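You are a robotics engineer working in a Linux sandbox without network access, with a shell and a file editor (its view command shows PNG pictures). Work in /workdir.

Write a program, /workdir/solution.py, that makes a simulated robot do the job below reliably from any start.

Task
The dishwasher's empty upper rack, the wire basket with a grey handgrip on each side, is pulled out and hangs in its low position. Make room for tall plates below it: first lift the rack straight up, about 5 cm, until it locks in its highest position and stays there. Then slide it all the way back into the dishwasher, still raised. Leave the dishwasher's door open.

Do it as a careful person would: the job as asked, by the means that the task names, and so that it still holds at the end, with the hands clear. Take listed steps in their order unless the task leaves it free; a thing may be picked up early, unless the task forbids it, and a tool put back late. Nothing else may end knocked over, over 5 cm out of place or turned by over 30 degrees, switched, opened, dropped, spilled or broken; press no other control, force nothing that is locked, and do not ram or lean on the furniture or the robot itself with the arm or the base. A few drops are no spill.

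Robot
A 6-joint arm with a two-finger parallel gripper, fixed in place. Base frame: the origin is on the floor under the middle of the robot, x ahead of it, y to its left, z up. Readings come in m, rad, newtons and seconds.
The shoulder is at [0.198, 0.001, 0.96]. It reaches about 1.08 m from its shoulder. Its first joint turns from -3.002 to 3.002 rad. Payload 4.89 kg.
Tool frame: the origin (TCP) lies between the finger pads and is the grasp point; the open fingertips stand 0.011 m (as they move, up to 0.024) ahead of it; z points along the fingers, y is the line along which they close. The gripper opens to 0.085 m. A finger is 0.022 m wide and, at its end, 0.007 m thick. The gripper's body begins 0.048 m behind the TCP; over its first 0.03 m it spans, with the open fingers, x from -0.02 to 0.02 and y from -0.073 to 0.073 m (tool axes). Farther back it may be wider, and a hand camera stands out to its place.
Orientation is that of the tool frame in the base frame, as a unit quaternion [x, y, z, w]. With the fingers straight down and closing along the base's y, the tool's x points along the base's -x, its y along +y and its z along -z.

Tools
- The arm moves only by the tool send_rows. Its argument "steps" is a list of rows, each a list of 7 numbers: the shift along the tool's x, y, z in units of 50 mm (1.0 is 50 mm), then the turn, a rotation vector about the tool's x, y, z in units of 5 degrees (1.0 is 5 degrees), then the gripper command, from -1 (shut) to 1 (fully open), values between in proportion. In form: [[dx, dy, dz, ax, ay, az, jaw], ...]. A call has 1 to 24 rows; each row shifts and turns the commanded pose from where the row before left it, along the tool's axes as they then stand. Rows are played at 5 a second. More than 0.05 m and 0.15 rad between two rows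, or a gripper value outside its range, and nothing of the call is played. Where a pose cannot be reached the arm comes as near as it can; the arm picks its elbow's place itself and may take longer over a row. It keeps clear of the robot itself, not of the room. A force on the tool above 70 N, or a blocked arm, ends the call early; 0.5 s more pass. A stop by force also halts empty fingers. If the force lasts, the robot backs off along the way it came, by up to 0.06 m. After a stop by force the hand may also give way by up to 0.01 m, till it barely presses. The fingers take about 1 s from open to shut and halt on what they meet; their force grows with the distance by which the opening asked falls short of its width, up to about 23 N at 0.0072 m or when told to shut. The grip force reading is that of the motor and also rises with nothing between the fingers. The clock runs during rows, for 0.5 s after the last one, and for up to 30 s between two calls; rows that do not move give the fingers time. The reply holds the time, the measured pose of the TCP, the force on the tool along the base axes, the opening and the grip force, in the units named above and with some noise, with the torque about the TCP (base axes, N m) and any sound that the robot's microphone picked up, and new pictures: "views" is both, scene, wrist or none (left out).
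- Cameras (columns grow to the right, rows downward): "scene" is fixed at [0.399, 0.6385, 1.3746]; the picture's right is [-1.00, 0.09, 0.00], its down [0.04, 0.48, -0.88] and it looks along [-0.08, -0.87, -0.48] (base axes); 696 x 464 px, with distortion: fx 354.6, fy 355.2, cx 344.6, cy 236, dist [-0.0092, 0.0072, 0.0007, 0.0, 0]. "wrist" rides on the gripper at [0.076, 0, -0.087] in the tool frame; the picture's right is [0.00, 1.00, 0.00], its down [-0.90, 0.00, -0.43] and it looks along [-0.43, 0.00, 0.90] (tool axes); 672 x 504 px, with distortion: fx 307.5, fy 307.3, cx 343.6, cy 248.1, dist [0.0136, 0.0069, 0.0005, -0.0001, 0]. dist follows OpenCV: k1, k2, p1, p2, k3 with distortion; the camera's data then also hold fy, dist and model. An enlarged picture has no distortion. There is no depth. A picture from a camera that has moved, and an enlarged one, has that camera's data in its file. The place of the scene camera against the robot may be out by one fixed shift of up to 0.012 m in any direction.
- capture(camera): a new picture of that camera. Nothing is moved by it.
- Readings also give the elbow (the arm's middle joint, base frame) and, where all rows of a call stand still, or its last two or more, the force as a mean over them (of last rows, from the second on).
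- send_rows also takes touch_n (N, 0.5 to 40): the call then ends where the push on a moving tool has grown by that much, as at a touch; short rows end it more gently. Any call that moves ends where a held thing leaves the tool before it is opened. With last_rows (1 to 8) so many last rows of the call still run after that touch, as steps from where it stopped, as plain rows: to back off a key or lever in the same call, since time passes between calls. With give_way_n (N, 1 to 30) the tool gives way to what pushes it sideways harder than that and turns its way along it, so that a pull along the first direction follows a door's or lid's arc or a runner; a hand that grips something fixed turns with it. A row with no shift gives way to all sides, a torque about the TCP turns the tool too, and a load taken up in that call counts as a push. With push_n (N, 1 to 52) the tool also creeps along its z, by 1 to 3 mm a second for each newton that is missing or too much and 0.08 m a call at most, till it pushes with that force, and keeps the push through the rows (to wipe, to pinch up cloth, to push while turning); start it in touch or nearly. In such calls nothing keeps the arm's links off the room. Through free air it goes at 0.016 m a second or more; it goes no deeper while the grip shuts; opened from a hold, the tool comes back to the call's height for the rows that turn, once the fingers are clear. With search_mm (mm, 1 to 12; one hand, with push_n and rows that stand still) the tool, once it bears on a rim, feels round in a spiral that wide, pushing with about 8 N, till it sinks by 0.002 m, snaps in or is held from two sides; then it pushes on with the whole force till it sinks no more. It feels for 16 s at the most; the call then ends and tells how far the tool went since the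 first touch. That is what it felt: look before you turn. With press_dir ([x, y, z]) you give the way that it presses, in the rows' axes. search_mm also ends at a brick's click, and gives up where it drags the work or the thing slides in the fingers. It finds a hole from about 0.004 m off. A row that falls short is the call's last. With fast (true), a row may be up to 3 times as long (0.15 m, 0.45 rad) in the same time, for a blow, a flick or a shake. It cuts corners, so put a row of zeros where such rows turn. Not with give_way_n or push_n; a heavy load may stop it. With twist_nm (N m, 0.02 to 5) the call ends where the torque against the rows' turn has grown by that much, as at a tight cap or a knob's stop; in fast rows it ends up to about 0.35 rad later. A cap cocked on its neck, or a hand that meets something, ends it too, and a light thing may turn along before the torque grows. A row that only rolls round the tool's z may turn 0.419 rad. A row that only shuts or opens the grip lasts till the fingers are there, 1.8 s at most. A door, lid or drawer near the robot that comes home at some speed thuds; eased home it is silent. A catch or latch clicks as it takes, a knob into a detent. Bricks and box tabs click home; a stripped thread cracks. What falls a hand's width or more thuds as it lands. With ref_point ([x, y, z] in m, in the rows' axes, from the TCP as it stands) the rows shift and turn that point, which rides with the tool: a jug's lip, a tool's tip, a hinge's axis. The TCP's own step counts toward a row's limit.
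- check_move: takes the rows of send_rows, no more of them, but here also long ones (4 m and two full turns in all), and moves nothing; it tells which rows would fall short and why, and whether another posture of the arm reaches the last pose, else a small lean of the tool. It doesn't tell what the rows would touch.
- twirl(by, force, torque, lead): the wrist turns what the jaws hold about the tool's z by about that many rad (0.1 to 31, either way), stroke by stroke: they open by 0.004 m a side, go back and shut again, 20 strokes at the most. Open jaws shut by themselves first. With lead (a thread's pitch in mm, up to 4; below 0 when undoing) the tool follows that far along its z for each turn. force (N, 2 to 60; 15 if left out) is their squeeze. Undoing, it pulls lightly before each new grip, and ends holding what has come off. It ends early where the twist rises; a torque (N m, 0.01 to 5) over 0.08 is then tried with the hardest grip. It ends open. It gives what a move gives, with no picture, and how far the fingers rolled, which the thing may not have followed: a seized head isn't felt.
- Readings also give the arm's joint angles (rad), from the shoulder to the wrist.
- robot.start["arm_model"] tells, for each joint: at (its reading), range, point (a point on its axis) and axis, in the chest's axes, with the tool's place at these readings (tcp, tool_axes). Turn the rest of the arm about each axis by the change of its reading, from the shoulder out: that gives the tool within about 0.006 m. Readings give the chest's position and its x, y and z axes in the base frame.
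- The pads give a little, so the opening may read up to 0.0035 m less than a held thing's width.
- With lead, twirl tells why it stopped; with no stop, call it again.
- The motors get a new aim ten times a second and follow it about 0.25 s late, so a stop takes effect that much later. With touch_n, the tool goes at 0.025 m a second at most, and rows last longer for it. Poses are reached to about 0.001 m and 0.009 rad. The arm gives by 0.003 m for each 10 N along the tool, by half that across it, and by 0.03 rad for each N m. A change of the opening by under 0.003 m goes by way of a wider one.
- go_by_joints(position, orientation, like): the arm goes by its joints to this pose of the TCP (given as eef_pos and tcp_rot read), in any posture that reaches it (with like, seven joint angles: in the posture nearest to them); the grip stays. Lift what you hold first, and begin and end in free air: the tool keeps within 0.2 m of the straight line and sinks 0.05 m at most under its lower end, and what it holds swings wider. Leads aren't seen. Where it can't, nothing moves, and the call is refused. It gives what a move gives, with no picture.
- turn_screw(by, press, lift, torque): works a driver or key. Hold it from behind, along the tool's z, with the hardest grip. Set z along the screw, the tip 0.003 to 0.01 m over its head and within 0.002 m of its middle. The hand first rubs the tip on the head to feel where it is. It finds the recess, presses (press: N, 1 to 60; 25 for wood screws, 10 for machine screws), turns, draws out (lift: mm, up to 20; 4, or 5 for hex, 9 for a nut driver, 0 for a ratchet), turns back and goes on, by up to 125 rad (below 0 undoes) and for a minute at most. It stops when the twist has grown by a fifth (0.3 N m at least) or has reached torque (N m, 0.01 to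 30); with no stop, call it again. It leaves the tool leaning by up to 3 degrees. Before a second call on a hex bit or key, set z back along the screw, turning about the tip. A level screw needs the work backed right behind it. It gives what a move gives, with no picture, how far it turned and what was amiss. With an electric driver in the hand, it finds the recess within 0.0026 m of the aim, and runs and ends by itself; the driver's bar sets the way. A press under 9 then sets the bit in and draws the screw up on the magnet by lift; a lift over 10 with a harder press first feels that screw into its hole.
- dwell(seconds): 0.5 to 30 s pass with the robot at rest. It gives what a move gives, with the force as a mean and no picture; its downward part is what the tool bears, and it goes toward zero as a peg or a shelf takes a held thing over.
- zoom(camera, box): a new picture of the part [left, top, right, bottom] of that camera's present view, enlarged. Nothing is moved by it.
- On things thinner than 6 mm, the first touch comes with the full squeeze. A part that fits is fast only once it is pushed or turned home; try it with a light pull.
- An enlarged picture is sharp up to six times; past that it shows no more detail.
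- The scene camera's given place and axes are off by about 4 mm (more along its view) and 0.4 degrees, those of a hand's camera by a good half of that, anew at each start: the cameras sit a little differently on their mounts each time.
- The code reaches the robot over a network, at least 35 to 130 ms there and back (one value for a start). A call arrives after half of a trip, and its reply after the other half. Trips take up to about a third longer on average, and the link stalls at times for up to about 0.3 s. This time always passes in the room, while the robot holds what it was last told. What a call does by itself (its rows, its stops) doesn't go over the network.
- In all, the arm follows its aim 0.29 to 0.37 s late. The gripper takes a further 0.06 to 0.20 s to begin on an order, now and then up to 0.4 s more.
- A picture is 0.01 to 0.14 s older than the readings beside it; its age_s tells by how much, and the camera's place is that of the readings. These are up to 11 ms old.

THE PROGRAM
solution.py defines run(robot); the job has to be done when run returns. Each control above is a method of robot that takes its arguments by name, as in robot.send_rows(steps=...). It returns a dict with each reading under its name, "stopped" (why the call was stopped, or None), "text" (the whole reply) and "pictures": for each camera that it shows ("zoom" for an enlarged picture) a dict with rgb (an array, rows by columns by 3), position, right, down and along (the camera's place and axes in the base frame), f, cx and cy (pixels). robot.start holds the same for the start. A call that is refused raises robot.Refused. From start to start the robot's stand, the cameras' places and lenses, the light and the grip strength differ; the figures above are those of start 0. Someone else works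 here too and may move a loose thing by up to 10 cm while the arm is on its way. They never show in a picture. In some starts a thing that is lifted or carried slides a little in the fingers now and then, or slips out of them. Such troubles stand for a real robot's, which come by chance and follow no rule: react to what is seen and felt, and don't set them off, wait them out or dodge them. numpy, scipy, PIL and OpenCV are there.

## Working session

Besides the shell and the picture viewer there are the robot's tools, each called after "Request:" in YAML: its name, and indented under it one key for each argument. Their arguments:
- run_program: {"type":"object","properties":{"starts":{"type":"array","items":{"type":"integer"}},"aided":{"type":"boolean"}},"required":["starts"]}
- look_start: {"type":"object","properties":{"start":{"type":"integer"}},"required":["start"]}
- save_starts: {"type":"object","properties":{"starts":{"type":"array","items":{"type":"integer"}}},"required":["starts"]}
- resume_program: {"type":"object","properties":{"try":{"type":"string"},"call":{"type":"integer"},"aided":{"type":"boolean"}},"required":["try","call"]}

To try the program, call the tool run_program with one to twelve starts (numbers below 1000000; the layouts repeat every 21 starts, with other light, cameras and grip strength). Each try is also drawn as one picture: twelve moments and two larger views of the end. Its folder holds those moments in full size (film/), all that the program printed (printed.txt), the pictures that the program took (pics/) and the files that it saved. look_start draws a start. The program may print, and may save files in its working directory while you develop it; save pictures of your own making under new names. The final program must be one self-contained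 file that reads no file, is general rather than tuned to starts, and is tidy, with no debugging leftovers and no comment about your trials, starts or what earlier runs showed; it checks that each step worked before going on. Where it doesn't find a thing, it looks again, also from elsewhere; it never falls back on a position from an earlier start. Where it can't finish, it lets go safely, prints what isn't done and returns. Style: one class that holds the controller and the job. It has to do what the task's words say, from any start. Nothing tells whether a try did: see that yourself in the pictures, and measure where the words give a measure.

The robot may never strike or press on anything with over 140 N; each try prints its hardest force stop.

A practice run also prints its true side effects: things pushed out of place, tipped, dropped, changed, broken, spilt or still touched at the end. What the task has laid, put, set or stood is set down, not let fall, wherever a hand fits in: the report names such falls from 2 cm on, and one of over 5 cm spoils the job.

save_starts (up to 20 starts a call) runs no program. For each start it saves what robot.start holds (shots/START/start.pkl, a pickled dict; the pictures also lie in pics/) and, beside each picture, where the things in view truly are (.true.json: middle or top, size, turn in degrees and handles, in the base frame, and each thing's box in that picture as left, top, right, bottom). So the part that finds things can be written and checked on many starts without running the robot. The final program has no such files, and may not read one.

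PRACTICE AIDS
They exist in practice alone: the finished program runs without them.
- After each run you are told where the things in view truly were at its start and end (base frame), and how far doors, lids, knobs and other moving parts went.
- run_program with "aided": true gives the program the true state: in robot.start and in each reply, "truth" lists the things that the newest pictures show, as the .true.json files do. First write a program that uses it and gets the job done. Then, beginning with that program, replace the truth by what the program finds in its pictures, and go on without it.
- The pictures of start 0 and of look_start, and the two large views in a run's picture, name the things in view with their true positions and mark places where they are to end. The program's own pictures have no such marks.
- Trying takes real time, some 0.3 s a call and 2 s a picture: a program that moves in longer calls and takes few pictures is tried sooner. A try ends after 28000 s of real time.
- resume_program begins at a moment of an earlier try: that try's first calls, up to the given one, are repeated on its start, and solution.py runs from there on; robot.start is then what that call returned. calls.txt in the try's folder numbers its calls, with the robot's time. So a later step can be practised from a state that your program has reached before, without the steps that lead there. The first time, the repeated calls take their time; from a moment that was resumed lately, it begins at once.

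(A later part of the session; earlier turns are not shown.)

Request:
run_program:
  starts: [1,4,5,6,7,8,9,11,13,15,18,20]
  aided: true

```text
start 1: the program ran to its end; ended at 16 s after 8 calls; force stops 0; side effects: none; picture: runs/006_start1/film.png
truly, at the start (base frame, m): upper rack middle [0.403, 0.608, 0.612], slid to 0.055 (shut 0.0, open 0.055); upper rack carriage middle [0.575, 0.625, 0.602], slid to 0.505 (shut 0.0, open 0.505)
truly, at the end (base frame, m): upper rack middle [0.403, 0.608, 0.612], slid to 0.055 (shut 0.0, open 0.055); upper rack carriage middle [0.575, 0.625, 0.602], slid to 0.505 (shut 0.0, open 0.505); left rack release button middle [0.237, 0.81, 0.685], slid to -0.0 (shut 0.0, open 0.003); left folding tine row middle [0.415, 0.804, 0.601], turned to 0.0 degrees (shut 0.0, open 68.0); upper spray arm middle [0.418, 0.631, 0.511], turned to 0.0 degrees (shut 0.0, open 360.0)
truly, parts that move: upper rack slides from 0 (shut) to 55 (open) mm: 55 at the start, 55 to 55 on the way, 55 at the end; upper rack carriage slides from 0 (shut) to 505 (open) mm: 505 at the start, 505 to 505 on the way, 505 at the end; left rack release button slides from 0 (shut) to 3 (open) mm: -0 at the start, -0 to -0 on the way, -0 at the end; right rack release button slides from 0 (shut) to 3 (open) mm: -0 at the start, -0 to -0 on the way, -0 at the end; left folding tine row turns from 0 (shut) to 68 (open) degrees: 0 at the start, 0 to 0 on the way, 0 at the end; upper spray arm turns from 0 (shut) to 360 (open) degrees: 0 at the start, 0 to 0 on the way, 0 at the end
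1 dict_keys(['stopped', 'text', 'would fall short', 'truth', 'pictures']) would fall short: row 3 (row 3: joint 3 at its end (1 is at the shoulder); short by 0.078 m and 0.244 rad; no clear posture reaches the last pose from here; it does with the tool turned by [0.384, 0.14, 0.332] rad about the base axes)
1 dict_keys(['stopped', 'text', 'would fall short', 'truth', 'pictures']) would fall short: row 2 (row 2: joint 3 at its end (1 is at the shoulder); short by 0.798 m and 0.0 rad; no clear posture reaches the last pose from here)
None time: 13.9
eef_pos: [0.1904, 0.7558, 0.8823]
tcp_rot: [-0.35, 0.845, -0.387, 0.117]
contact_force: [-0.8, 0.1, -0.1]
moment: [0.01, 0.01, 0.01]
opening: 0.0852
grip_force: 0.1
joint angles: [1.401, 1.354, 0.0, 0.084, 0.812, 2.162, 0.815]
elbow: [0.1231, 0.4102, 1.0517]
out of reach, approached as far as the arm can: row 8 (row 8: joint 3 at its end (1 is at the shoulder); short by 0.011 m and 0.035 rad)
joints allow a turn about the tool's z of: [2.094, -3.84]
chest position: [-0.0002, -0.0, 0.96]
chest axes: [[1.0, 0.0001, 0.0], [-0.0001, 1.0, 0.0], [0.0, 0.0, 1.0]]
side time: 15.4
eef_pos: [0.1879, 0.7577, 0.873]
tcp_rot: [-0.351, 0.842, -0.391, 0.122]
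contact_force: [0.2, 0.0, -0.2]
moment: [0.01, 0.0, 0.0]
opening: 0.0665
grip_force: 0.1
joint angles: [1.407, 1.384, 0.0, 0.049, 0.801, 2.171, 0.82]
elbow: [0.1175, 0.4118, 1.0397]
out of reach, approached as far as the arm can: row 1 (row 1: joint 3 at its end (1 is at the shoulder); short by 0.032 m and 0.035 rad)
joints allow a turn about the tool's z of: [2.094, -3.84]
chest position: [-0.0002, -0.0, 0.96]
chest axes: [[1.0, 0.0, 0.0], [0.0, 1.0, 0.0], [0.0, 0.0, 1.0]]
time: 15.4
eef_pos: [0.1879, 0.7577, 0.873]
tcp_rot: [-0.351, 0.842, -0.391, 0.122]
contact_force: [0.2, 0.0, -0.2]
moment: [0.01, 0.0, 0.0]
opening: 0.0665
grip_force: 0.1
joint angles: [1.407, 1.384, 0.0, 0.049, 0.801, 2.171, 0.82]
elbow: [0.1175, 0.4118, 1.0397]
out of reach, approached as far as the arm can: row 1 (row 1: joint 3 at its end (1 is at the shoulder); short by 0.032 m and 0.035 rad)
joints allow a turn about the tool's z of: [2.094, -3.84]
chest position: [-0.0002, -0.0, 0.96]
chest axes: [[1.0, 0.0, 0.0], [0.0, 1.0, 0.0], [0.0, 0.0, 1.0]]

start 4: the program ran to its end; ended at 16 s after 8 calls; force stops 0; side effects: none; picture: runs/006_start4/film.png
truly, at the start (base frame, m): upper rack middle [0.403, 0.608, 0.612], slid to 0.055 (shut 0.0, open 0.055); upper rack carriage middle [0.575, 0.625, 0.602], slid to 0.505 (shut 0.0, open 0.505); right rack release button middle [0.595, 0.452, 0.685], slid to -0.0 (shut 0.0, open 0.003); right folding tine row middle [0.583, 0.592, 0.58], turned to 68.0 degrees (shut 0.0, open 68.0)
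truly, at the end (base frame, m): upper rack middle [0.403, 0.608, 0.612], slid to 0.055 (shut 0.0, open 0.055); upper rack carriage middle [0.575, 0.625, 0.602], slid to 0.505 (shut 0.0, open 0.505); right rack release button middle [0.595, 0.452, 0.685], slid to -0.0 (shut 0.0, open 0.003); right folding tine row middle [0.583, 0.592, 0.58], turned to 68.0 degrees (shut 0.0, open 68.0); kitchen unit cupboard door middle [0.906, 0.408, 0.51], turned to 0.0 degrees (shut 0.0, open 94.0); upper spray arm middle [0.418, 0.631, 0.511], turned to 0.0 degrees (shut 0.0, open 360.0)
truly, parts that move: upper rack slides from 0 (shut) to 55 (open) mm: 55 at the start, 55 to 55 on the way, 55 at the end; upper rack carriage slides from 0 (shut) to 505 (open) mm: 505 at the start, 505 to 505 on the way, 505 at the end; right rack release button slides from 0 (shut) to 3 (open) mm: -0 at the start, -0 to -0 on the way, -0 at the end; right folding tine row turns from 0 (shut) to 68 (open) degrees: 68 at the start, 68 to 68 on the way, 68 at the end; left rack release button slides from 0 (shut) to 3 (open) mm: -0 at the start, -0 to -0 on the way, -0 at the end; kitchen unit cupboard door turns from 0 (shut) to 94 (open) degrees: 0 at the start, 0 to 0 on the way, 0 at the end; upper spray arm turns from 0 (shut) to 360 (open) degrees: 0 at the start, 0 to 0 on the way, 0 at the end
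-1 dict_keys(['stopped', 'text', 'every row is in reach', 'truth', 'pictures']) every row is in reach
-1 dict_keys(['stopped', 'text', 'would fall short', 'truth', 'pictures']) would fall short: row 2 (row 2: joint 3 at its end (1 is at the shoulder); short by 0.831 m and 0.0 rad; no clear posture reaches the last pose from here)
time: 15.8
eef_pos: [0.6005, 0.3598, 0.6998]
tcp_rot: [-0.33, 0.791, 0.477, -0.196]
contact_force: [-0.6, 0.7, 0.0]
moment: [0.02, -0.04, -0.02]
opening: 0.0662
grip_force: 0.0
joint angles: [0.106, 1.058, 0.0, 1.307, 1.494, 0.812, -1.049]
elbow: [0.4257, 0.0461, 1.1695]
joints allow a turn about the tool's z of: [4.014, -1.92]
chest position: [0.0, 0.0, 0.96]
chest axes: [[1.0, 0.0, 0.0], [0.0, 1.0, 0.0], [0.0, 0.0, 1.0]]

start 5: the program ran to its end; ended at 16 s after 8 calls; force stops 0; side effects: none; picture: runs/006_start5/film.png
truly, at the start (base frame, m): upper rack middle [0.537, -0.474, 0.612], slid to 0.055 (shut 0.0, open 0.055); upper rack carriage middle [0.555, -0.646, 0.602], slid to 0.505 (shut 0.0, open 0.505); right rack release button middle [0.381, -0.666, 0.685], slid to -0.0 (shut 0.0, open 0.003); right folding tine row middle [0.521, -0.653, 0.58], turned to 68.0 degrees (shut 0.0, open 68.0)
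truly, at the end (base frame, m): upper rack middle [0.537, -0.474, 0.612], slid to 0.055 (shut 0.0, open 0.055); upper rack carriage middle [0.555, -0.646, 0.602], slid to 0.505 (shut 0.0, open 0.505); right rack release button middle [0.381, -0.666, 0.685], slid to -0.0 (shut 0.0, open 0.003); right folding tine row middle [0.521, -0.653, 0.58], turned to 68.0 degrees (shut 0.0, open 68.0); kitchen unit cupboard door middle [0.337, -0.977, 0.51], turned to 0.0 degrees (shut 0.0, open 94.0); upper spray arm middle [0.56, -0.489, 0.511], turned to 0.0 degrees (shut 0.0, open 360.0)
truly, parts that move: upper rack slides from 0 (shut) to 55 (open) mm: 55 at the start, 55 to 55 on the way, 55 at the end; upper rack carriage slides from 0 (shut) to 505 (open) mm: 505 at the start, 505 to 505 on the way, 505 at the end; right rack release button slides from 0 (shut) to 3 (open) mm: -0 at the start, -0 to -0 on the way, -0 at the end; right folding tine row turns from 0 (shut) to 68 (open) degrees: 68 at the start, 68 to 68 on the way, 68 at the end; left rack release button slides from 0 (shut) to 3 (open) mm: -0 at the start, -0 to -0 on the way, -0 at the end; kitchen unit cupboard door turns from 0 (shut) to 94 (open) degrees: 0 at the start, 0 to 0 on the way, 0 at the end; upper spray arm turns from 0 (shut) to 360 (open) degrees: 0 at the start, 0 to 0 on the way, 0 at the end
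-1 dict_keys(['stopped', 'text', 'every row is in reach', 'truth', 'pictures']) every row is in reach
-1 dict_keys(['stopped', 'text', 'would fall short', 'truth', 'pictures']) would fall short: row 2 (row 2: joint 3 at its end (1 is at the shoulder); short by 0.801 m and 0.0 rad; no clear posture reaches the last pose from here)
time: 15.4
eef_pos: [0.2893, -0.6703, 0.6982]
tcp_rot: [0.327, 0.791, 0.477, 0.199]
contact_force: [-0.6, 0.4, 0.5]
moment: [0.04, -0.03, -0.02]
opening: 0.0665
grip_force: 0.0
joint angles: [-1.639, 1.299, 0.0, 0.752, 1.089, 0.949, -1.189]
elbow: [0.0371, -0.4087, 1.0721]
joints allow a turn about the tool's z of: [4.189, -1.745]
chest position: [0.0, 0.0, 0.96]
chest axes: [[1.0, 0.0, 0.0], [0.0, 1.0, 0.0], [0.0, 0.0, 1.0]]

start 6: the program ran to its end; ended at 15 s after 8 calls; force stops 0; side effects: none; picture: runs/006_start6/film.png
truly, at the start (base frame, m): upper rack middle [0.644, -0.367, 0.612], slid to 0.055 (shut 0.0, open 0.055); upper rack carriage middle [0.661, -0.54, 0.602], slid to 0.505 (shut 0.0, open 0.505); right rack release button middle [0.487, -0.56, 0.685], slid to -0.0 (shut 0.0, open 0.003)
truly, at the end (base frame, m): upper rack middle [0.644, -0.367, 0.612], slid to 0.055 (shut 0.0, open 0.055); upper rack carriage middle [0.661, -0.54, 0.602], slid to 0.505 (shut 0.0, open 0.505); left rack release button middle [0.845, -0.201, 0.685], slid to -0.0 (shut 0.0, open 0.003); left folding tine row middle [0.839, -0.379, 0.601], turned to 0.0 degrees (shut 0.0, open 68.0); upper spray arm middle [0.667, -0.383, 0.511], turned to 0.0 degrees (shut 0.0, open 360.0)
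truly, parts that move: upper rack slides from 0 (shut) to 55 (open) mm: 55 at the start, 55 to 55 on the way, 55 at the end; upper rack carriage slides from 0 (shut) to 505 (open) mm: 505 at the start, 505 to 505 on the way, 505 at the end; right rack release button slides from 0 (shut) to 3 (open) mm: -0 at the start, -0 to -0 on the way, -0 at the end; left rack release button slides from 0 (shut) to 3 (open) mm: -0 at the start, -0 to -0 on the way, -0 at the end; left folding tine row turns from 0 (shut) to 68 (open) degrees: 0 at the start, 0 to 0 on the way, 0 at the end; upper spray arm turns from 0 (shut) to 360 (open) degrees: 0 at the start, 0 to 0 on the way, 0 at the end
1 dict_keys(['stopped', 'text', 'would fall short', 'truth', 'pictures']) would fall short: row 3 (row 3: joint 3 at its end (1 is at the shoulder); short by 0.057 m and 0.192 rad; no clear posture reaches the last pose from here; it does with the tool turned by [0.14, -0.384, 0.332] rad about the base axes)
1 dict_keys(['stopped', 'text', 'would fall short', 'truth', 'pictures']) would fall short: row 2 (row 2: joint 3 at its end (1 is at the shoulder); short by 0.816 m and 0.0 rad; no clear posture reaches the last pose from here)
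None time: 13.0
eef_pos: [0.8128, -0.1423, 0.8729]
tcp_rot: [0.349, 0.83, -0.391, -0.191]
contact_force: [-0.4, -0.3, -0.8]
moment: [0.0, 0.0, -0.01]
opening: 0.085
grip_force: 0.0
joint angles: [-0.169, 1.393, 0.0, 0.051, 0.773, 2.225, 0.86]
elbow: [0.4749, -0.0597, 1.0363]
out of reach, approached as far as the arm can: row 9 (row 9: joint 3 at its end (1 is at the shoulder); short by 0.023 m and 0.07 rad)
joints allow a turn about the tool's z of: [2.094, -3.84]
chest position: [0.0001, 0.0001, 0.9599]
chest axes: [[1.0, 0.0001, 0.0], [-0.0001, 1.0, 0.0], [0.0, 0.0, 1.0]]
side time: 14.6
eef_pos: [0.8157, -0.1385, 0.8487]
tcp_rot: [0.345, 0.828, -0.4, -0.189]
contact_force: [0.3, -0.7, 0.1]
moment: [0.01, -0.02, 0.02]
opening: 0.0664
grip_force: 0.1
joint angles: [-0.161, 1.44, 0.0, 0.019, 0.775, 2.239, 0.876]
elbow: [0.4768, -0.0593, 1.0127]
out of reach, approached as far as the arm can: row 1 (row 1: joint 3 at its end (1 is at the shoulder); short by 0.013 m and 0.017 rad)
joints allow a turn about the tool's z of: [2.094, -3.84]
chest position: [0.0001, 0.0001, 0.9599]
chest axes: [[1.0, 0.0, 0.0], [0.0, 1.0, 0.0], [0.0, 0.0, 1.0]]
time: 14.6
eef_pos: [0.8157, -0.1385, 0.8487]
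tcp_rot: [0.345, 0.828, -0.4, -0.189]
contact_force: [0.3, -0.7, 0.1]
moment: [0.01, -0.02, 0.02]
opening: 0.0664
grip_force: 0.1
joint angles: [-0.161, 1.44, 0.0, 0.019, 0.775, 2.239, 0.876]
elbow: [0.4768, -0.0593, 1.0127]
out of reach, approached as far as the arm can: row 1 (row 1: joint 3 at its end (1 is at the shoulder); short by 0.013 m and 0.017 rad)
joints allow a turn about the tool's z of: [2.094, -3.84]
chest position: [0.0001, 0.0001, 0.9599]
chest axes: [[1.0, 0.0, 0.0], [0.0, 1.0, 0.0], [0.0, 0.0, 1.0]]

start 7: the program ran to its end; ended at 15 s after 8 calls; force stops 0; side effects: none; picture: runs/006_start7/film.png
truly, at the start (base frame, m): upper rack middle [0.403, 0.608, 0.612], slid to 0.055 (shut 0.0, open 0.055); upper rack carriage middle [0.575, 0.625, 0.602], slid to 0.505 (shut 0.0, open 0.505); left rack release button middle [0.237, 0.81, 0.685], slid to -0.0 (shut 0.0, open 0.003)
truly, at the end (base frame, m): upper rack middle [0.403, 0.608, 0.612], slid to 0.055 (shut 0.0, open 0.055); upper rack carriage middle [0.575, 0.625, 0.602], slid to 0.505 (shut 0.0, open 0.505); left rack release button middle [0.237, 0.81, 0.685], slid to -0.0 (shut 0.0, open 0.003); left folding tine row middle [0.415, 0.804, 0.601], turned to 0.0 degrees (shut 0.0, open 68.0); upper spray arm middle [0.418, 0.631, 0.511], turned to 0.0 degrees (shut 0.0, open 360.0)
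truly, parts that move: upper rack slides from 0 (shut) to 55 (open) mm: 55 at the start, 55 to 55 on the way, 55 at the end; upper rack carriage slides from 0 (shut) to 505 (open) mm: 505 at the start, 505 to 505 on the way, 505 at the end; left rack release button slides from 0 (shut) to 3 (open) mm: -0 at the start, -0 to -0 on the way, -0 at the end; right rack release button slides from 0 (shut) to 3 (open) mm: -0 at the start, -0 to -0 on the way, -0 at the end; left folding tine row turns from 0 (shut) to 68 (open) degrees: 0 at the start, 0 to 0 on the way, 0 at the end; right folding tine row turns from 0 (shut) to 68 (open) degrees: 68 at the start, 68 to 68 on the way, 68 at the end; upper spray arm turns from 0 (shut) to 360 (open) degrees: 0 at the start, 0 to 0 on the way, 0 at the end
1 dict_keys(['stopped', 'text', 'would fall short', 'truth', 'pictures']) would fall short: row 3 (row 3: joint 3 at its end (1 is at the shoulder); short by 0.086 m and 0.262 rad; no clear posture reaches the last pose from here; it does with the tool turned by [0.384, 0.14, 0.332] rad about the base axes)
1 dict_keys(['stopped', 'text', 'would fall short', 'truth', 'pictures']) would fall short: row 2 (row 2: joint 3 at its end (1 is at the shoulder); short by 0.831 m and 0.0 rad; no clear posture reaches the last pose from here)
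None time: 13.5
eef_pos: [0.2001, 0.7587, 0.8788]
tcp_rot: [-0.358, 0.842, -0.387, 0.115]
contact_force: [-0.3, 0.0, 1.1]
moment: [0.03, 0.02, 0.01]
opening: 0.0849
grip_force: 0.0
joint angles: [1.391, 1.377, 0.0, 0.045, 0.808, 2.169, 0.782]
elbow: [0.1286, 0.4137, 1.0417]
out of reach, approached as far as the arm can: row 8 (row 8: joint 3 at its end (1 is at the shoulder); short by 0.015 m and 0.052 rad)
joints allow a turn about the tool's z of: [2.269, -3.84]
chest position: [-0.0002, -0.0002, 0.96]
chest axes: [[1.0, 0.0001, 0.0], [-0.0001, 1.0, -0.0001], [0.0, 0.0001, 1.0]]
side time: 15.1
eef_pos: [0.1978, 0.7594, 0.8691]
tcp_rot: [-0.356, 0.84, -0.39, 0.12]
contact_force: [-0.3, -0.4, -0.5]
moment: [-0.02, 0.02, 0.02]
opening: 0.0665
grip_force: 0.1
joint angles: [1.396, 1.386, 0.0, 0.054, 0.817, 2.178, 0.796]
elbow: [0.1243, 0.414, 1.0378]
out of reach, approached as far as the arm can: row 1 (row 1: joint 3 at its end (1 is at the shoulder); short by 0.029 m and 0.035 rad)
joints allow a turn about the tool's z of: [2.269, -3.84]
chest position: [-0.0002, -0.0003, 0.96]
chest axes: [[1.0, 0.0, 0.0], [0.0, 1.0, 0.0], [0.0, 0.0, 1.0]]
time: 15.1
eef_pos: [0.1978, 0.7594, 0.8691]
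tcp_rot: [-0.356, 0.84, -0.39, 0.12]
contact_force: [-0.3, -0.4, -0.5]
moment: [-0.02, 0.02, 0.02]
opening: 0.0665
grip_force: 0.1
joint angles: [1.396, 1.386, 0.0, 0.054, 0.817, 2.178, 0.796]
elbow: [0.1243, 0.414, 1.0378]
out of reach, approached as far as the arm can: row 1 (row 1: joint 3 at its end (1 is at the shoulder); short by 0.029 m and 0.035 rad)
joints allow a turn about the tool's z of: [2.269, -3.84]
chest position: [-0.0002, -0.0003, 0.96]
chest axes: [[1.0, 0.0, 0.0], [0.0, 1.0, 0.0], [0.0, 0.0, 1.0]]

start 8: the program ran to its end; ended at 15 s after 8 calls; force stops 0; side effects: none; picture: runs/006_start8/film.png
truly, at the start (base frame, m): upper rack middle [0.538, -0.473, 0.612], slid to 0.055 (shut 0.0, open 0.055); upper rack carriage middle [0.555, -0.646, 0.602], slid to 0.505 (shut 0.0, open 0.505); right rack release button middle [0.381, -0.666, 0.685], slid to -0.0 (shut 0.0, open 0.003)
truly, at the end (base frame, m): upper rack middle [0.538, -0.473, 0.612], slid to 0.055 (shut 0.0, open 0.055); upper rack carriage middle [0.555, -0.646, 0.602], slid to 0.505 (shut 0.0, open 0.505); left rack release button middle [0.739, -0.307, 0.685], slid to -0.0 (shut 0.0, open 0.003); left folding tine row middle [0.733, -0.485, 0.601], turned to 0.0 degrees (shut 0.0, open 68.0); upper spray arm middle [0.561, -0.489, 0.511], turned to 0.0 degrees (shut 0.0, open 360.0)
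truly, parts that move: upper rack slides from 0 (shut) to 55 (open) mm: 55 at the start, 55 to 55 on the way, 55 at the end; upper rack carriage slides from 0 (shut) to 505 (open) mm: 505 at the start, 505 to 505 on the way, 505 at the end; right rack release button slides from 0 (shut) to 3 (open) mm: -0 at the start, -0 to -0 on the way, -0 at the end; left rack release button slides from 0 (shut) to 3 (open) mm: -0 at the start, -0 to -0 on the way, -0 at the end; right folding tine row turns from 0 (shut) to 68 (open) degrees: 68 at the start, 68 to 68 on the way, 68 at the end; left folding tine row turns from 0 (shut) to 68 (open) degrees: 0 at the start, 0 to 0 on the way, 0 at the end; upper spray arm turns from 0 (shut) to 360 (open) degrees: 0 at the start, 0 to 0 on the way, 0 at the end
1 dict_keys(['stopped', 'text', 'every row is in reach', 'truth', 'pictures']) every row is in reach
1 dict_keys(['stopped', 'text', 'would fall short', 'truth', 'pictures']) would fall short: row 2 (row 2: joint 3 at its end (1 is at the shoulder); short by 0.786 m and 0.0 rad; no clear posture reaches the last pose from here)
time: 15.3
eef_pos: [0.7463, -0.216, 0.6984]
tcp_rot: [0.329, 0.79, -0.477, -0.198]
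contact_force: [-0.7, 0.1, -1.0]
moment: [0.0, 0.03, -0.03]
opening: 0.0663
grip_force: 0.2
joint angles: [-0.237, 1.323, 0.0, 0.731, 1.272, 2.424, 0.922]
elbow: [0.4625, -0.0919, 1.0645]
joints allow a turn about the tool's z of: [2.094, -3.84]
chest position: [0.0002, 0.0, 0.9601]
chest axes: [[1.0, 0.0, 0.0], [0.0, 1.0, 0.0], [0.0, 0.0, 1.0]]

start 9: the program ran to its end; ended at 15 s after 8 calls; force stops 0; side effects: none; picture: runs/006_start9/film.png
truly, at the start (base frame, m): upper rack middle [0.644, -0.367, 0.612], slid to 0.055 (shut 0.0, open 0.055); upper rack carriage middle [0.661, -0.54, 0.602], slid to 0.505 (shut 0.0, open 0.505)
truly, at the end (base frame, m): upper rack middle [0.644, -0.367, 0.612], slid to 0.055 (shut 0.0, open 0.055); upper rack carriage middle [0.661, -0.54, 0.602], slid to 0.505 (shut 0.0, open 0.505); right rack release button middle [0.487, -0.56, 0.685], slid to -0.0 (shut 0.0, open 0.003); right folding tine row middle [0.628, -0.547, 0.58], turned to 68.0 degrees (shut 0.0, open 68.0); kitchen unit cupboard door middle [0.443, -0.87, 0.51], turned to 0.0 degrees (shut 0.0, open 94.0); upper spray arm middle [0.667, -0.383, 0.511], turned to 0.0 degrees (shut 0.0, open 360.0)
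truly, parts that move: upper rack slides from 0 (shut) to 55 (open) mm: 55 at the start, 55 to 55 on the way, 55 at the end; upper rack carriage slides from 0 (shut) to 505 (open) mm: 505 at the start, 505 to 505 on the way, 505 at the end; left rack release button slides from 0 (shut) to 3 (open) mm: -0 at the start, -0 to -0 on the way, -0 at the end; right rack release button slides from 0 (shut) to 3 (open) mm: -0 at the start, -0 to -0 on the way, -0 at the end; right folding tine row turns from 0 (shut) to 68 (open) degrees: 68 at the start, 68 to 68 on the way, 68 at the end; kitchen unit cupboard door turns from 0 (shut) to 94 (open) degrees: 0 at the start, 0 to 0 on the way, 0 at the end; upper spray arm turns from 0 (shut) to 360 (open) degrees: 0 at the start, 0 to 0 on the way, 0 at the end
-1 dict_keys(['stopped', 'text', 'every row is in reach', 'truth', 'pictures']) every row is in reach
-1 dict_keys(['stopped', 'text', 'would fall short', 'truth', 'pictures']) would fall short: row 2 (row 2: joint 3 at its end (1 is at the shoulder); short by 0.818 m and 0.0 rad; no clear posture reaches the last pose from here)
time: 15.3
eef_pos: [0.3956, -0.5648, 0.6985]
tcp_rot: [0.328, 0.791, 0.477, 0.197]
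contact_force: [0.3, -0.3, 0.6]
moment: [0.02, -0.03, 0.03]
opening: 0.0663
grip_force: 0.1
joint angles: [-1.501, 1.091, 0.0, 1.229, 1.428, 0.841, -1.075]
elbow: [0.0903, -0.3759, 1.1547]
joints allow a turn about the tool's z of: [4.014, -1.92]
chest position: [0.0001, 0.0001, 0.96]
chest axes: [[1.0, 0.0, 0.0], [0.0, 1.0, 0.0], [0.0, 0.0, 1.0]]

start 11: the program ran to its end; ended at 16 s after 8 calls; force stops 0; side effects: none; picture: runs/006_start11/film.png
truly, at the start (base frame, m): upper rack middle [0.538, -0.473, 0.612], slid to 0.055 (shut 0.0, open 0.055); upper rack carriage middle [0.555, -0.646, 0.602], slid to 0.505 (shut 0.0, open 0.505); right rack release button middle [0.381, -0.666, 0.685], slid to -0.0 (shut 0.0, open 0.003)
truly, at the end (base frame, m): upper rack middle [0.538, -0.473, 0.612], slid to 0.055 (shut 0.0, open 0.055); upper rack carriage middle [0.555, -0.646, 0.602], slid to 0.505 (shut 0.0, open 0.505); left rack release button middle [0.739, -0.307, 0.685], slid to -0.0 (shut 0.0, open 0.003); left folding tine row middle [0.733, -0.485, 0.601], turned to 0.0 degrees (shut 0.0, open 68.0); upper spray arm middle [0.561, -0.489, 0.511], turned to 0.0 degrees (shut 0.0, open 360.0)
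truly, parts that move: upper rack slides from 0 (shut) to 55 (open) mm: 55 at the start, 55 to 55 on the way, 55 at the end; upper rack carriage slides from 0 (shut) to 505 (open) mm: 505 at the start, 505 to 505 on the way, 505 at the end; right rack release button slides from 0 (shut) to 3 (open) mm: -0 at the start, -0 to -0 on the way, -0 at the end; left rack release button slides from 0 (shut) to 3 (open) mm: -0 at the start, -0 to -0 on the way, -0 at the end; left folding tine row turns from 0 (shut) to 68 (open) degrees: 0 at the start, 0 to 0 on the way, 0 at the end; upper spray arm turns from 0 (shut) to 360 (open) degrees: 0 at the start, 0 to 0 on the way, 0 at the end
1 dict_keys(['stopped', 'text', 'every row is in reach', 'truth', 'pictures']) every row is in reach
1 dict_keys(['stopped', 'text', 'would fall short', 'truth', 'pictures']) would fall short: row 2 (row 2: joint 3 at its end (1 is at the shoulder); short by 0.796 m and 0.0 rad; no clear posture reaches the last pose from here)
time: 15.8
eef_pos: [0.7441, -0.217, 0.6979]
tcp_rot: [0.327, 0.792, -0.477, -0.196]
contact_force: [0.4, 0.6, 0.2]
moment: [-0.02, 0.0, -0.03]
opening: 0.0667
grip_force: 0.1
joint angles: [-0.239, 1.312, 0.0, 0.757, 1.295, 2.428, 0.915]
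elbow: [0.4578, -0.0887, 1.0702]
joints allow a turn about the tool's z of: [2.094, -3.84]
chest position: [-0.0, 0.0001, 0.96]
chest axes: [[1.0, 0.0, 0.0], [0.0, 1.0, 0.0], [0.0, 0.0, 1.0]]

start 13: the program ran to its end; ended at 18 s after 8 calls; force stops 0; side effects: none; picture: runs/006_start13/film.png
truly, at the start (base frame, m): upper rack middle [0.403, 0.608, 0.612], slid to 0.055 (shut 0.0, open 0.055); upper rack carriage middle [0.575, 0.625, 0.602], slid to 0.505 (shut 0.0, open 0.505); left rack release button middle [0.237, 0.81, 0.685], slid to -0.0 (shut 0.0, open 0.003)
truly, at the end (base frame, m): upper rack middle [0.403, 0.608, 0.612], slid to 0.055 (shut 0.0, open 0.055); upper rack carriage middle [0.575, 0.625, 0.602], slid to 0.505 (shut 0.0, open 0.505); right rack release button middle [0.595, 0.452, 0.685], slid to -0.0 (shut 0.0, open 0.003); right folding tine row middle [0.583, 0.592, 0.58], turned to 68.0 degrees (shut 0.0, open 68.0); kitchen unit cupboard door middle [0.906, 0.408, 0.51], turned to 0.0 degrees (shut 0.0, open 94.0); upper spray arm middle [0.418, 0.631, 0.511], turned to 0.0 degrees (shut 0.0, open 360.0)
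truly, parts that move: upper rack slides from 0 (shut) to 55 (open) mm: 55 at the start, 55 to 55 on the way, 55 at the end; upper rack carriage slides from 0 (shut) to 505 (open) mm: 505 at the start, 505 to 505 on the way, 505 at the end; left rack release button slides from 0 (shut) to 3 (open) mm: -0 at the start, -0 to -0 on the way, -0 at the end; right rack release button slides from 0 (shut) to 3 (open) mm: -0 at the start, -0 to -0 on the way, -0 at the end; right folding tine row turns from 0 (shut) to 68 (open) degrees: 68 at the start, 68 to 68 on the way, 68 at the end; kitchen unit cupboard door turns from 0 (shut) to 94 (open) degrees: 0 at the start, 0 to 0 on the way, 0 at the end; upper spray arm turns from 0 (shut) to 360 (open) degrees: 0 at the start, 0 to 0 on the way, 0 at the end
-1 dict_keys(['stopped', 'text', 'every row is in reach', 'truth', 'pictures']) every row is in reach
-1 dict_keys(['stopped', 'text', 'would fall short', 'truth', 'pictures']) would fall short: row 2 (row 2: joint 3 at its end (1 is at the shoulder); short by 0.806 m and 0.0 rad; no clear posture reaches the last pose from here)
time: 17.5
eef_pos: [0.6022, 0.3597, 0.699]
tcp_rot: [-0.328, 0.792, 0.476, -0.195]
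contact_force: [-0.2, -0.4, -0.3]
moment: [0.01, -0.03, 0.04]
opening: 0.0662
grip_force: 0.1
joint angles: [0.105, 1.059, 0.0, 1.304, 1.497, 0.812, -1.044]
elbow: [0.4289, 0.0472, 1.169]
joints allow a turn about the tool's z of: [4.014, -1.92]
chest position: [0.0, 0.0001, 0.9598]
chest axes: [[1.0, 0.0, 0.0], [0.0, 1.0, 0.0], [0.0, 0.0, 1.0]]

start 15: the program ran to its end; ended at 12 s after 8 calls; force stops 0; side effects: none; picture: runs/006_start15/film.png
truly, at the start (base frame, m): upper rack middle [0.644, -0.367, 0.612], slid to 0.055 (shut 0.0, open 0.055); upper rack carriage middle [0.661, -0.54, 0.602], slid to 0.505 (shut 0.0, open 0.505)
truly, at the end (base frame, m): upper rack middle [0.644, -0.367, 0.612], slid to 0.055 (shut 0.0, open 0.055); upper rack carriage middle [0.661, -0.54, 0.602], slid to 0.505 (shut 0.0, open 0.505); left rack release button middle [0.846, -0.201, 0.685], slid to -0.0 (shut 0.0, open 0.003); left folding tine row middle [0.839, -0.379, 0.601], turned to 0.0 degrees (shut 0.0, open 68.0); upper spray arm middle [0.667, -0.383, 0.511], turned to 0.0 degrees (shut 0.0, open 360.0)
truly, parts that move: upper rack slides from 0 (shut) to 55 (open) mm: 55 at the start, 55 to 55 on the way, 55 at the end; upper rack carriage slides from 0 (shut) to 505 (open) mm: 505 at the start, 505 to 505 on the way, 505 at the end; right rack release button slides from 0 (shut) to 3 (open) mm: -0 at the start, -0 to -0 on the way, -0 at the end; left rack release button slides from 0 (shut) to 3 (open) mm: -0 at the start, -0 to -0 on the way, -0 at the end; left folding tine row turns from 0 (shut) to 68 (open) degrees: 0 at the start, 0 to 0 on the way, 0 at the end; upper spray arm turns from 0 (shut) to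 360 (open) degrees: 0 at the start, 0 to 0 on the way, 0 at the end
1 dict_keys(['stopped', 'text', 'would fall short', 'truth', 'pictures']) would fall short: row 3 (row 3: joint 3 at its end (1 is at the shoulder); short by 0.055 m and 0.175 rad; no clear posture reaches the last pose from here; it does with the tool turned by [0.14, -0.384, 0.332] rad about the base axes)
1 dict_keys(['stopped', 'text', 'would fall short', 'truth', 'pictures']) would fall short: row 2 (row 2: joint 3 at its end (1 is at the shoulder); short by 0.797 m and 0.0 rad; no clear posture reaches the last pose from here)
None time: 10.9
eef_pos: [0.8119, -0.1429, 0.8674]
tcp_rot: [0.342, 0.829, -0.398, -0.192]
contact_force: [0.0, -0.2, 0.3]
moment: [-0.01, 0.0, -0.05]
opening: 0.0852
grip_force: 0.1
joint angles: [-0.168, 1.375, 0.0, 0.105, 0.798, 2.239, 0.86]
elbow: [0.4728, -0.0615, 1.0415]
out of reach, approached as far as the arm can: row 9 (row 9: joint 3 at its end (1 is at the shoulder); short by 0.019 m and 0.052 rad)
joints allow a turn about the tool's z of: [2.094, -3.84]
chest position: [0.0002, -0.0, 0.9598]
chest axes: [[1.0, 0.0001, -0.0002], [-0.0001, 1.0, 0.0], [0.0002, 0.0, 1.0]]
side time: 12.4
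eef_pos: [0.8129, -0.1404, 0.8549]
tcp_rot: [0.341, 0.825, -0.407, -0.193]
contact_force: [0.3, -0.6, 0.0]
moment: [0.03, -0.01, 0.0]
opening: 0.0663
grip_force: 0.0
joint angles: [-0.161, 1.433, 0.0, 0.023, 0.754, 2.25, 0.88]
elbow: [0.4736, -0.0618, 1.0197]
out of reach, approached as far as the arm can: row 1 (row 1: joint 3 at its end (1 is at the shoulder); short by 0.022 m and 0.017 rad)
joints allow a turn about the tool's z of: [2.094, -3.84]
chest position: [0.0001, -0.0, 0.9598]
chest axes: [[1.0, 0.0, 0.0], [0.0, 1.0, 0.0], [0.0, 0.0, 1.0]]
time: 12.4
eef_pos: [0.8129, -0.1404, 0.8549]
tcp_rot: [0.341, 0.825, -0.407, -0.193]
contact_force: [0.3, -0.6, 0.0]
moment: [0.03, -0.01, 0.0]
opening: 0.0663
grip_force: 0.0
joint angles: [-0.161, 1.433, 0.0, 0.023, 0.754, 2.25, 0.88]
elbow: [0.4736, -0.0618, 1.0197]
out of reach, approached as far as the arm can: row 1 (row 1: joint 3 at its end (1 is at the shoulder); short by 0.022 m and 0.017 rad)
joints allow a turn about the tool's z of: [2.094, -3.84]
chest position: [0.0001, -0.0, 0.9598]
chest axes: [[1.0, 0.0, 0.0], [0.0, 1.0, 0.0], [0.0, 0.0, 1.0]]

start 18: the program ran to its end; ended at 13 s after 8 calls; force stops 0; side effects: none; picture: runs/006_start18/film.png
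truly, at the start (base frame, m): upper rack middle [0.644, -0.367, 0.612], slid to 0.055 (shut 0.0, open 0.055); upper rack carriage middle [0.661, -0.54, 0.602], slid to 0.505 (shut 0.0, open 0.505); left rack release button middle [0.846, -0.201, 0.685], slid to -0.0 (shut 0.0, open 0.003)
truly, at the end (base frame, m): upper rack middle [0.644, -0.367, 0.612], slid to 0.055 (shut 0.0, open 0.055); upper rack carriage middle [0.661, -0.54, 0.602], slid to 0.505 (shut 0.0, open 0.505); left rack release button middle [0.846, -0.201, 0.685], slid to -0.0 (shut 0.0, open 0.003); left folding tine row middle [0.839, -0.379, 0.601], turned to 0.0 degrees (shut 0.0, open 68.0); upper spray arm middle [0.667, -0.383, 0.511], turned to 0.0 degrees (shut 0.0, open 360.0)
truly, parts that move: upper rack slides from 0 (shut) to 55 (open) mm: 55 at the start, 55 to 55 on the way, 55 at the end; upper rack carriage slides from 0 (shut) to 505 (open) mm: 505 at the start, 505 to 505 on the way, 505 at the end; left rack release button slides from 0 (shut) to 3 (open) mm: -0 at the start, -0 to -0 on the way, -0 at the end; right rack release button slides from 0 (shut) to 3 (open) mm: -0 at the start, -0 to -0 on the way, -0 at the end; left folding tine row turns from 0 (shut) to 68 (open) degrees: 0 at the start, 0 to 0 on the way, 0 at the end; upper spray arm turns from 0 (shut) to 360 (open) degrees: 0 at the start, 0 to 0 on the way, 0 at the end
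1 dict_keys(['stopped', 'text', 'would fall short', 'truth', 'pictures']) would fall short: row 3 (row 3: joint 3 at its end (1 is at the shoulder); short by 0.058 m and 0.175 rad; no clear posture reaches the last pose from here; it does with the tool turned by [0.14, -0.384, 0.332] rad about the base axes)
1 dict_keys(['stopped', 'text', 'would fall short', 'truth', 'pictures']) would fall short: row 2 (row 2: joint 3 at its end (1 is at the shoulder); short by 0.84 m and 0.0 rad; no clear posture reaches the last pose from here)
None time: 10.8
eef_pos: [0.8135, -0.1479, 0.8714]
tcp_rot: [0.344, 0.832, -0.391, -0.191]
contact_force: [-0.2, -0.3, -0.4]
moment: [0.0, 0.0, -0.02]
opening: 0.0853
grip_force: 0.2
joint angles: [-0.175, 1.395, 0.0, 0.052, 0.78, 2.231, 0.846]
elbow: [0.4764, -0.0653, 1.0368]
out of reach, approached as far as the arm can: row 9 (row 9: joint 3 at its end (1 is at the shoulder); short by 0.025 m and 0.07 rad)
joints allow a turn about the tool's z of: [2.094, -3.84]
chest position: [0.0001, -0.0, 0.9599]
chest axes: [[1.0, 0.0002, 0.0], [-0.0002, 1.0, 0.0], [0.0, 0.0, 1.0]]
side time: 12.5
eef_pos: [0.8158, -0.1417, 0.8484]
tcp_rot: [0.34, 0.829, -0.401, -0.191]
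contact_force: [-0.3, 0.0, -1.8]
moment: [-0.01, -0.02, 0.06]
opening: 0.0663
grip_force: 0.1
joint angles: [-0.164, 1.438, 0.0, 0.026, 0.778, 2.243, 0.866]
elbow: [0.4797, -0.0627, 1.0163]
out of reach, approached as far as the arm can: row 1 (row 1: joint 3 at its end (1 is at the shoulder); short by 0.012 m and 0.017 rad)
joints allow a turn about the tool's z of: [2.094, -3.84]
chest position: [0.0001, -0.0, 0.9599]
chest axes: [[1.0, 0.0, 0.0], [0.0, 1.0, 0.0], [0.0, 0.0, 1.0]]
time: 12.5
eef_pos: [0.8158, -0.1417, 0.8484]
tcp_rot: [0.34, 0.829, -0.401, -0.191]
contact_force: [-0.3, 0.0, -1.8]
moment: [-0.01, -0.02, 0.06]
opening: 0.0663
grip_force: 0.1
joint angles: [-0.164, 1.438, 0.0, 0.026, 0.778, 2.243, 0.866]
elbow: [0.4797, -0.0627, 1.0163]
out of reach, approached as far as the arm can: row 1 (row 1: joint 3 at its end (1 is at the shoulder); short by 0.012 m and 0.017 rad)
joints allow a turn about the tool's z of: [2.094, -3.84]
chest position: [0.0001, -0.0, 0.9599]
chest axes: [[1.0, 0.0, 0.0], [0.0, 1.0, 0.0], [0.0, 0.0, 1.0]]

start 20: the program ran to its end; ended at 15 s after 8 calls; force stops 0; side effects: none; picture: runs/006_start20/film.png
truly, at the start (base frame, m): upper rack middle [0.538, -0.473, 0.612], slid to 0.055 (shut 0.0, open 0.055); upper rack carriage middle [0.555, -0.646, 0.602], slid to 0.505 (shut 0.0, open 0.505); right rack release button middle [0.381, -0.666, 0.685], slid to -0.0 (shut 0.0, open 0.003)
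truly, at the end (base frame, m): upper rack middle [0.538, -0.473, 0.612], slid to 0.055 (shut 0.0, open 0.055); upper rack carriage middle [0.555, -0.646, 0.602], slid to 0.505 (shut 0.0, open 0.505); right rack release button middle [0.381, -0.666, 0.685], slid to -0.0 (shut 0.0, open 0.003); right folding tine row middle [0.522, -0.653, 0.58], turned to 68.0 degrees (shut 0.0, open 68.0); kitchen unit cupboard door middle [0.337, -0.977, 0.51], turned to 0.0 degrees (shut 0.0, open 94.0); upper spray arm middle [0.561, -0.489, 0.511], turned to 0.0 degrees (shut 0.0, open 360.0)
truly, parts that move: upper rack slides from 0 (shut) to 55 (open) mm: 55 at the start, 55 to 55 on the way, 55 at the end; upper rack carriage slides from 0 (shut) to 505 (open) mm: 505 at the start, 505 to 505 on the way, 505 at the end; right rack release button slides from 0 (shut) to 3 (open) mm: -0 at the start, -0 to -0 on the way, -0 at the end; left rack release button slides from 0 (shut) to 3 (open) mm: -0 at the start, -0 to -0 on the way, -0 at the end; left folding tine row turns from 0 (shut) to 68 (open) degrees: 0 at the start, 0 to 0 on the way, 0 at the end; right folding tine row turns from 0 (shut) to 68 (open) degrees: 68 at the start, 68 to 68 on the way, 68 at the end; kitchen unit cupboard door turns from 0 (shut) to 94 (open) degrees: 0 at the start, 0 to 0 on the way, 0 at the end; upper spray arm turns from 0 (shut) to 360 (open) degrees: 0 at the start, 0 to 0 on the way, 0 at the end
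-1 dict_keys(['stopped', 'text', 'every row is in reach', 'truth', 'pictures']) every row is in reach
-1 dict_keys(['stopped', 'text', 'would fall short', 'truth', 'pictures']) would fall short: row 2 (row 2: joint 3 at its end (1 is at the shoulder); short by 0.786 m and 0.0 rad; no clear posture reaches the last pose from here)
time: 15.3
eef_pos: [0.2893, -0.6706, 0.6941]
tcp_rot: [0.328, 0.792, 0.476, 0.195]
contact_force: [0.1, 0.2, -0.7]
moment: [-0.02, -0.02, -0.02]
opening: 0.0664
grip_force: 0.1
joint angles: [-1.639, 1.306, 0.0, 0.747, 1.096, 0.955, -1.18]
elbow: [0.0398, -0.4106, 1.0705]
joints allow a turn about the tool's z of: [4.189, -1.745]
chest position: [0.0001, -0.0002, 0.9601]
chest axes: [[1.0, 0.0, 0.0], [0.0, 1.0, 0.0], [0.0, 0.0, 1.0]]
```

```bash
cd /workdir; cat > data.py <<'E'
import pickle,glob,re
def load(pat='runs/006_start*'):
    out={}
    for d in sorted(glob.glob(pat),key=lambda d:int(re.findall(r'\d+',d)[-1])):
        out[int(re.findall(r'\d+',d)[-1])]=pickle.load(open(d+'/shots.pkl','rb'))
    return out
E
python3 -c "
from data import *
import cv2,numpy as np
D=load()
ims=[cv2.resize(d['survey0']['rgb'][:,:,::-1],(400,300),interpolation=cv2.INTER_AREA) for d in D.values()]
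ims+=[cv2.resize(D[k]['top']['rgb'][:,:,::-1],(400,300),interpolation=cv2.INTER_AREA) for k in (1,5,9,15)]
ims+=[cv2.resize(D[k]['side']['rgb'][:,:,::-1],(400,300),interpolation=cv2.INTER_AREA) for k in (4,5,9,8)]
cv2.imwrite('pics/a.png',np.vstack([np.hstack(ims[r*4:r*4+4]) for r in range(5)]))
"
```

```text
(no output)
```

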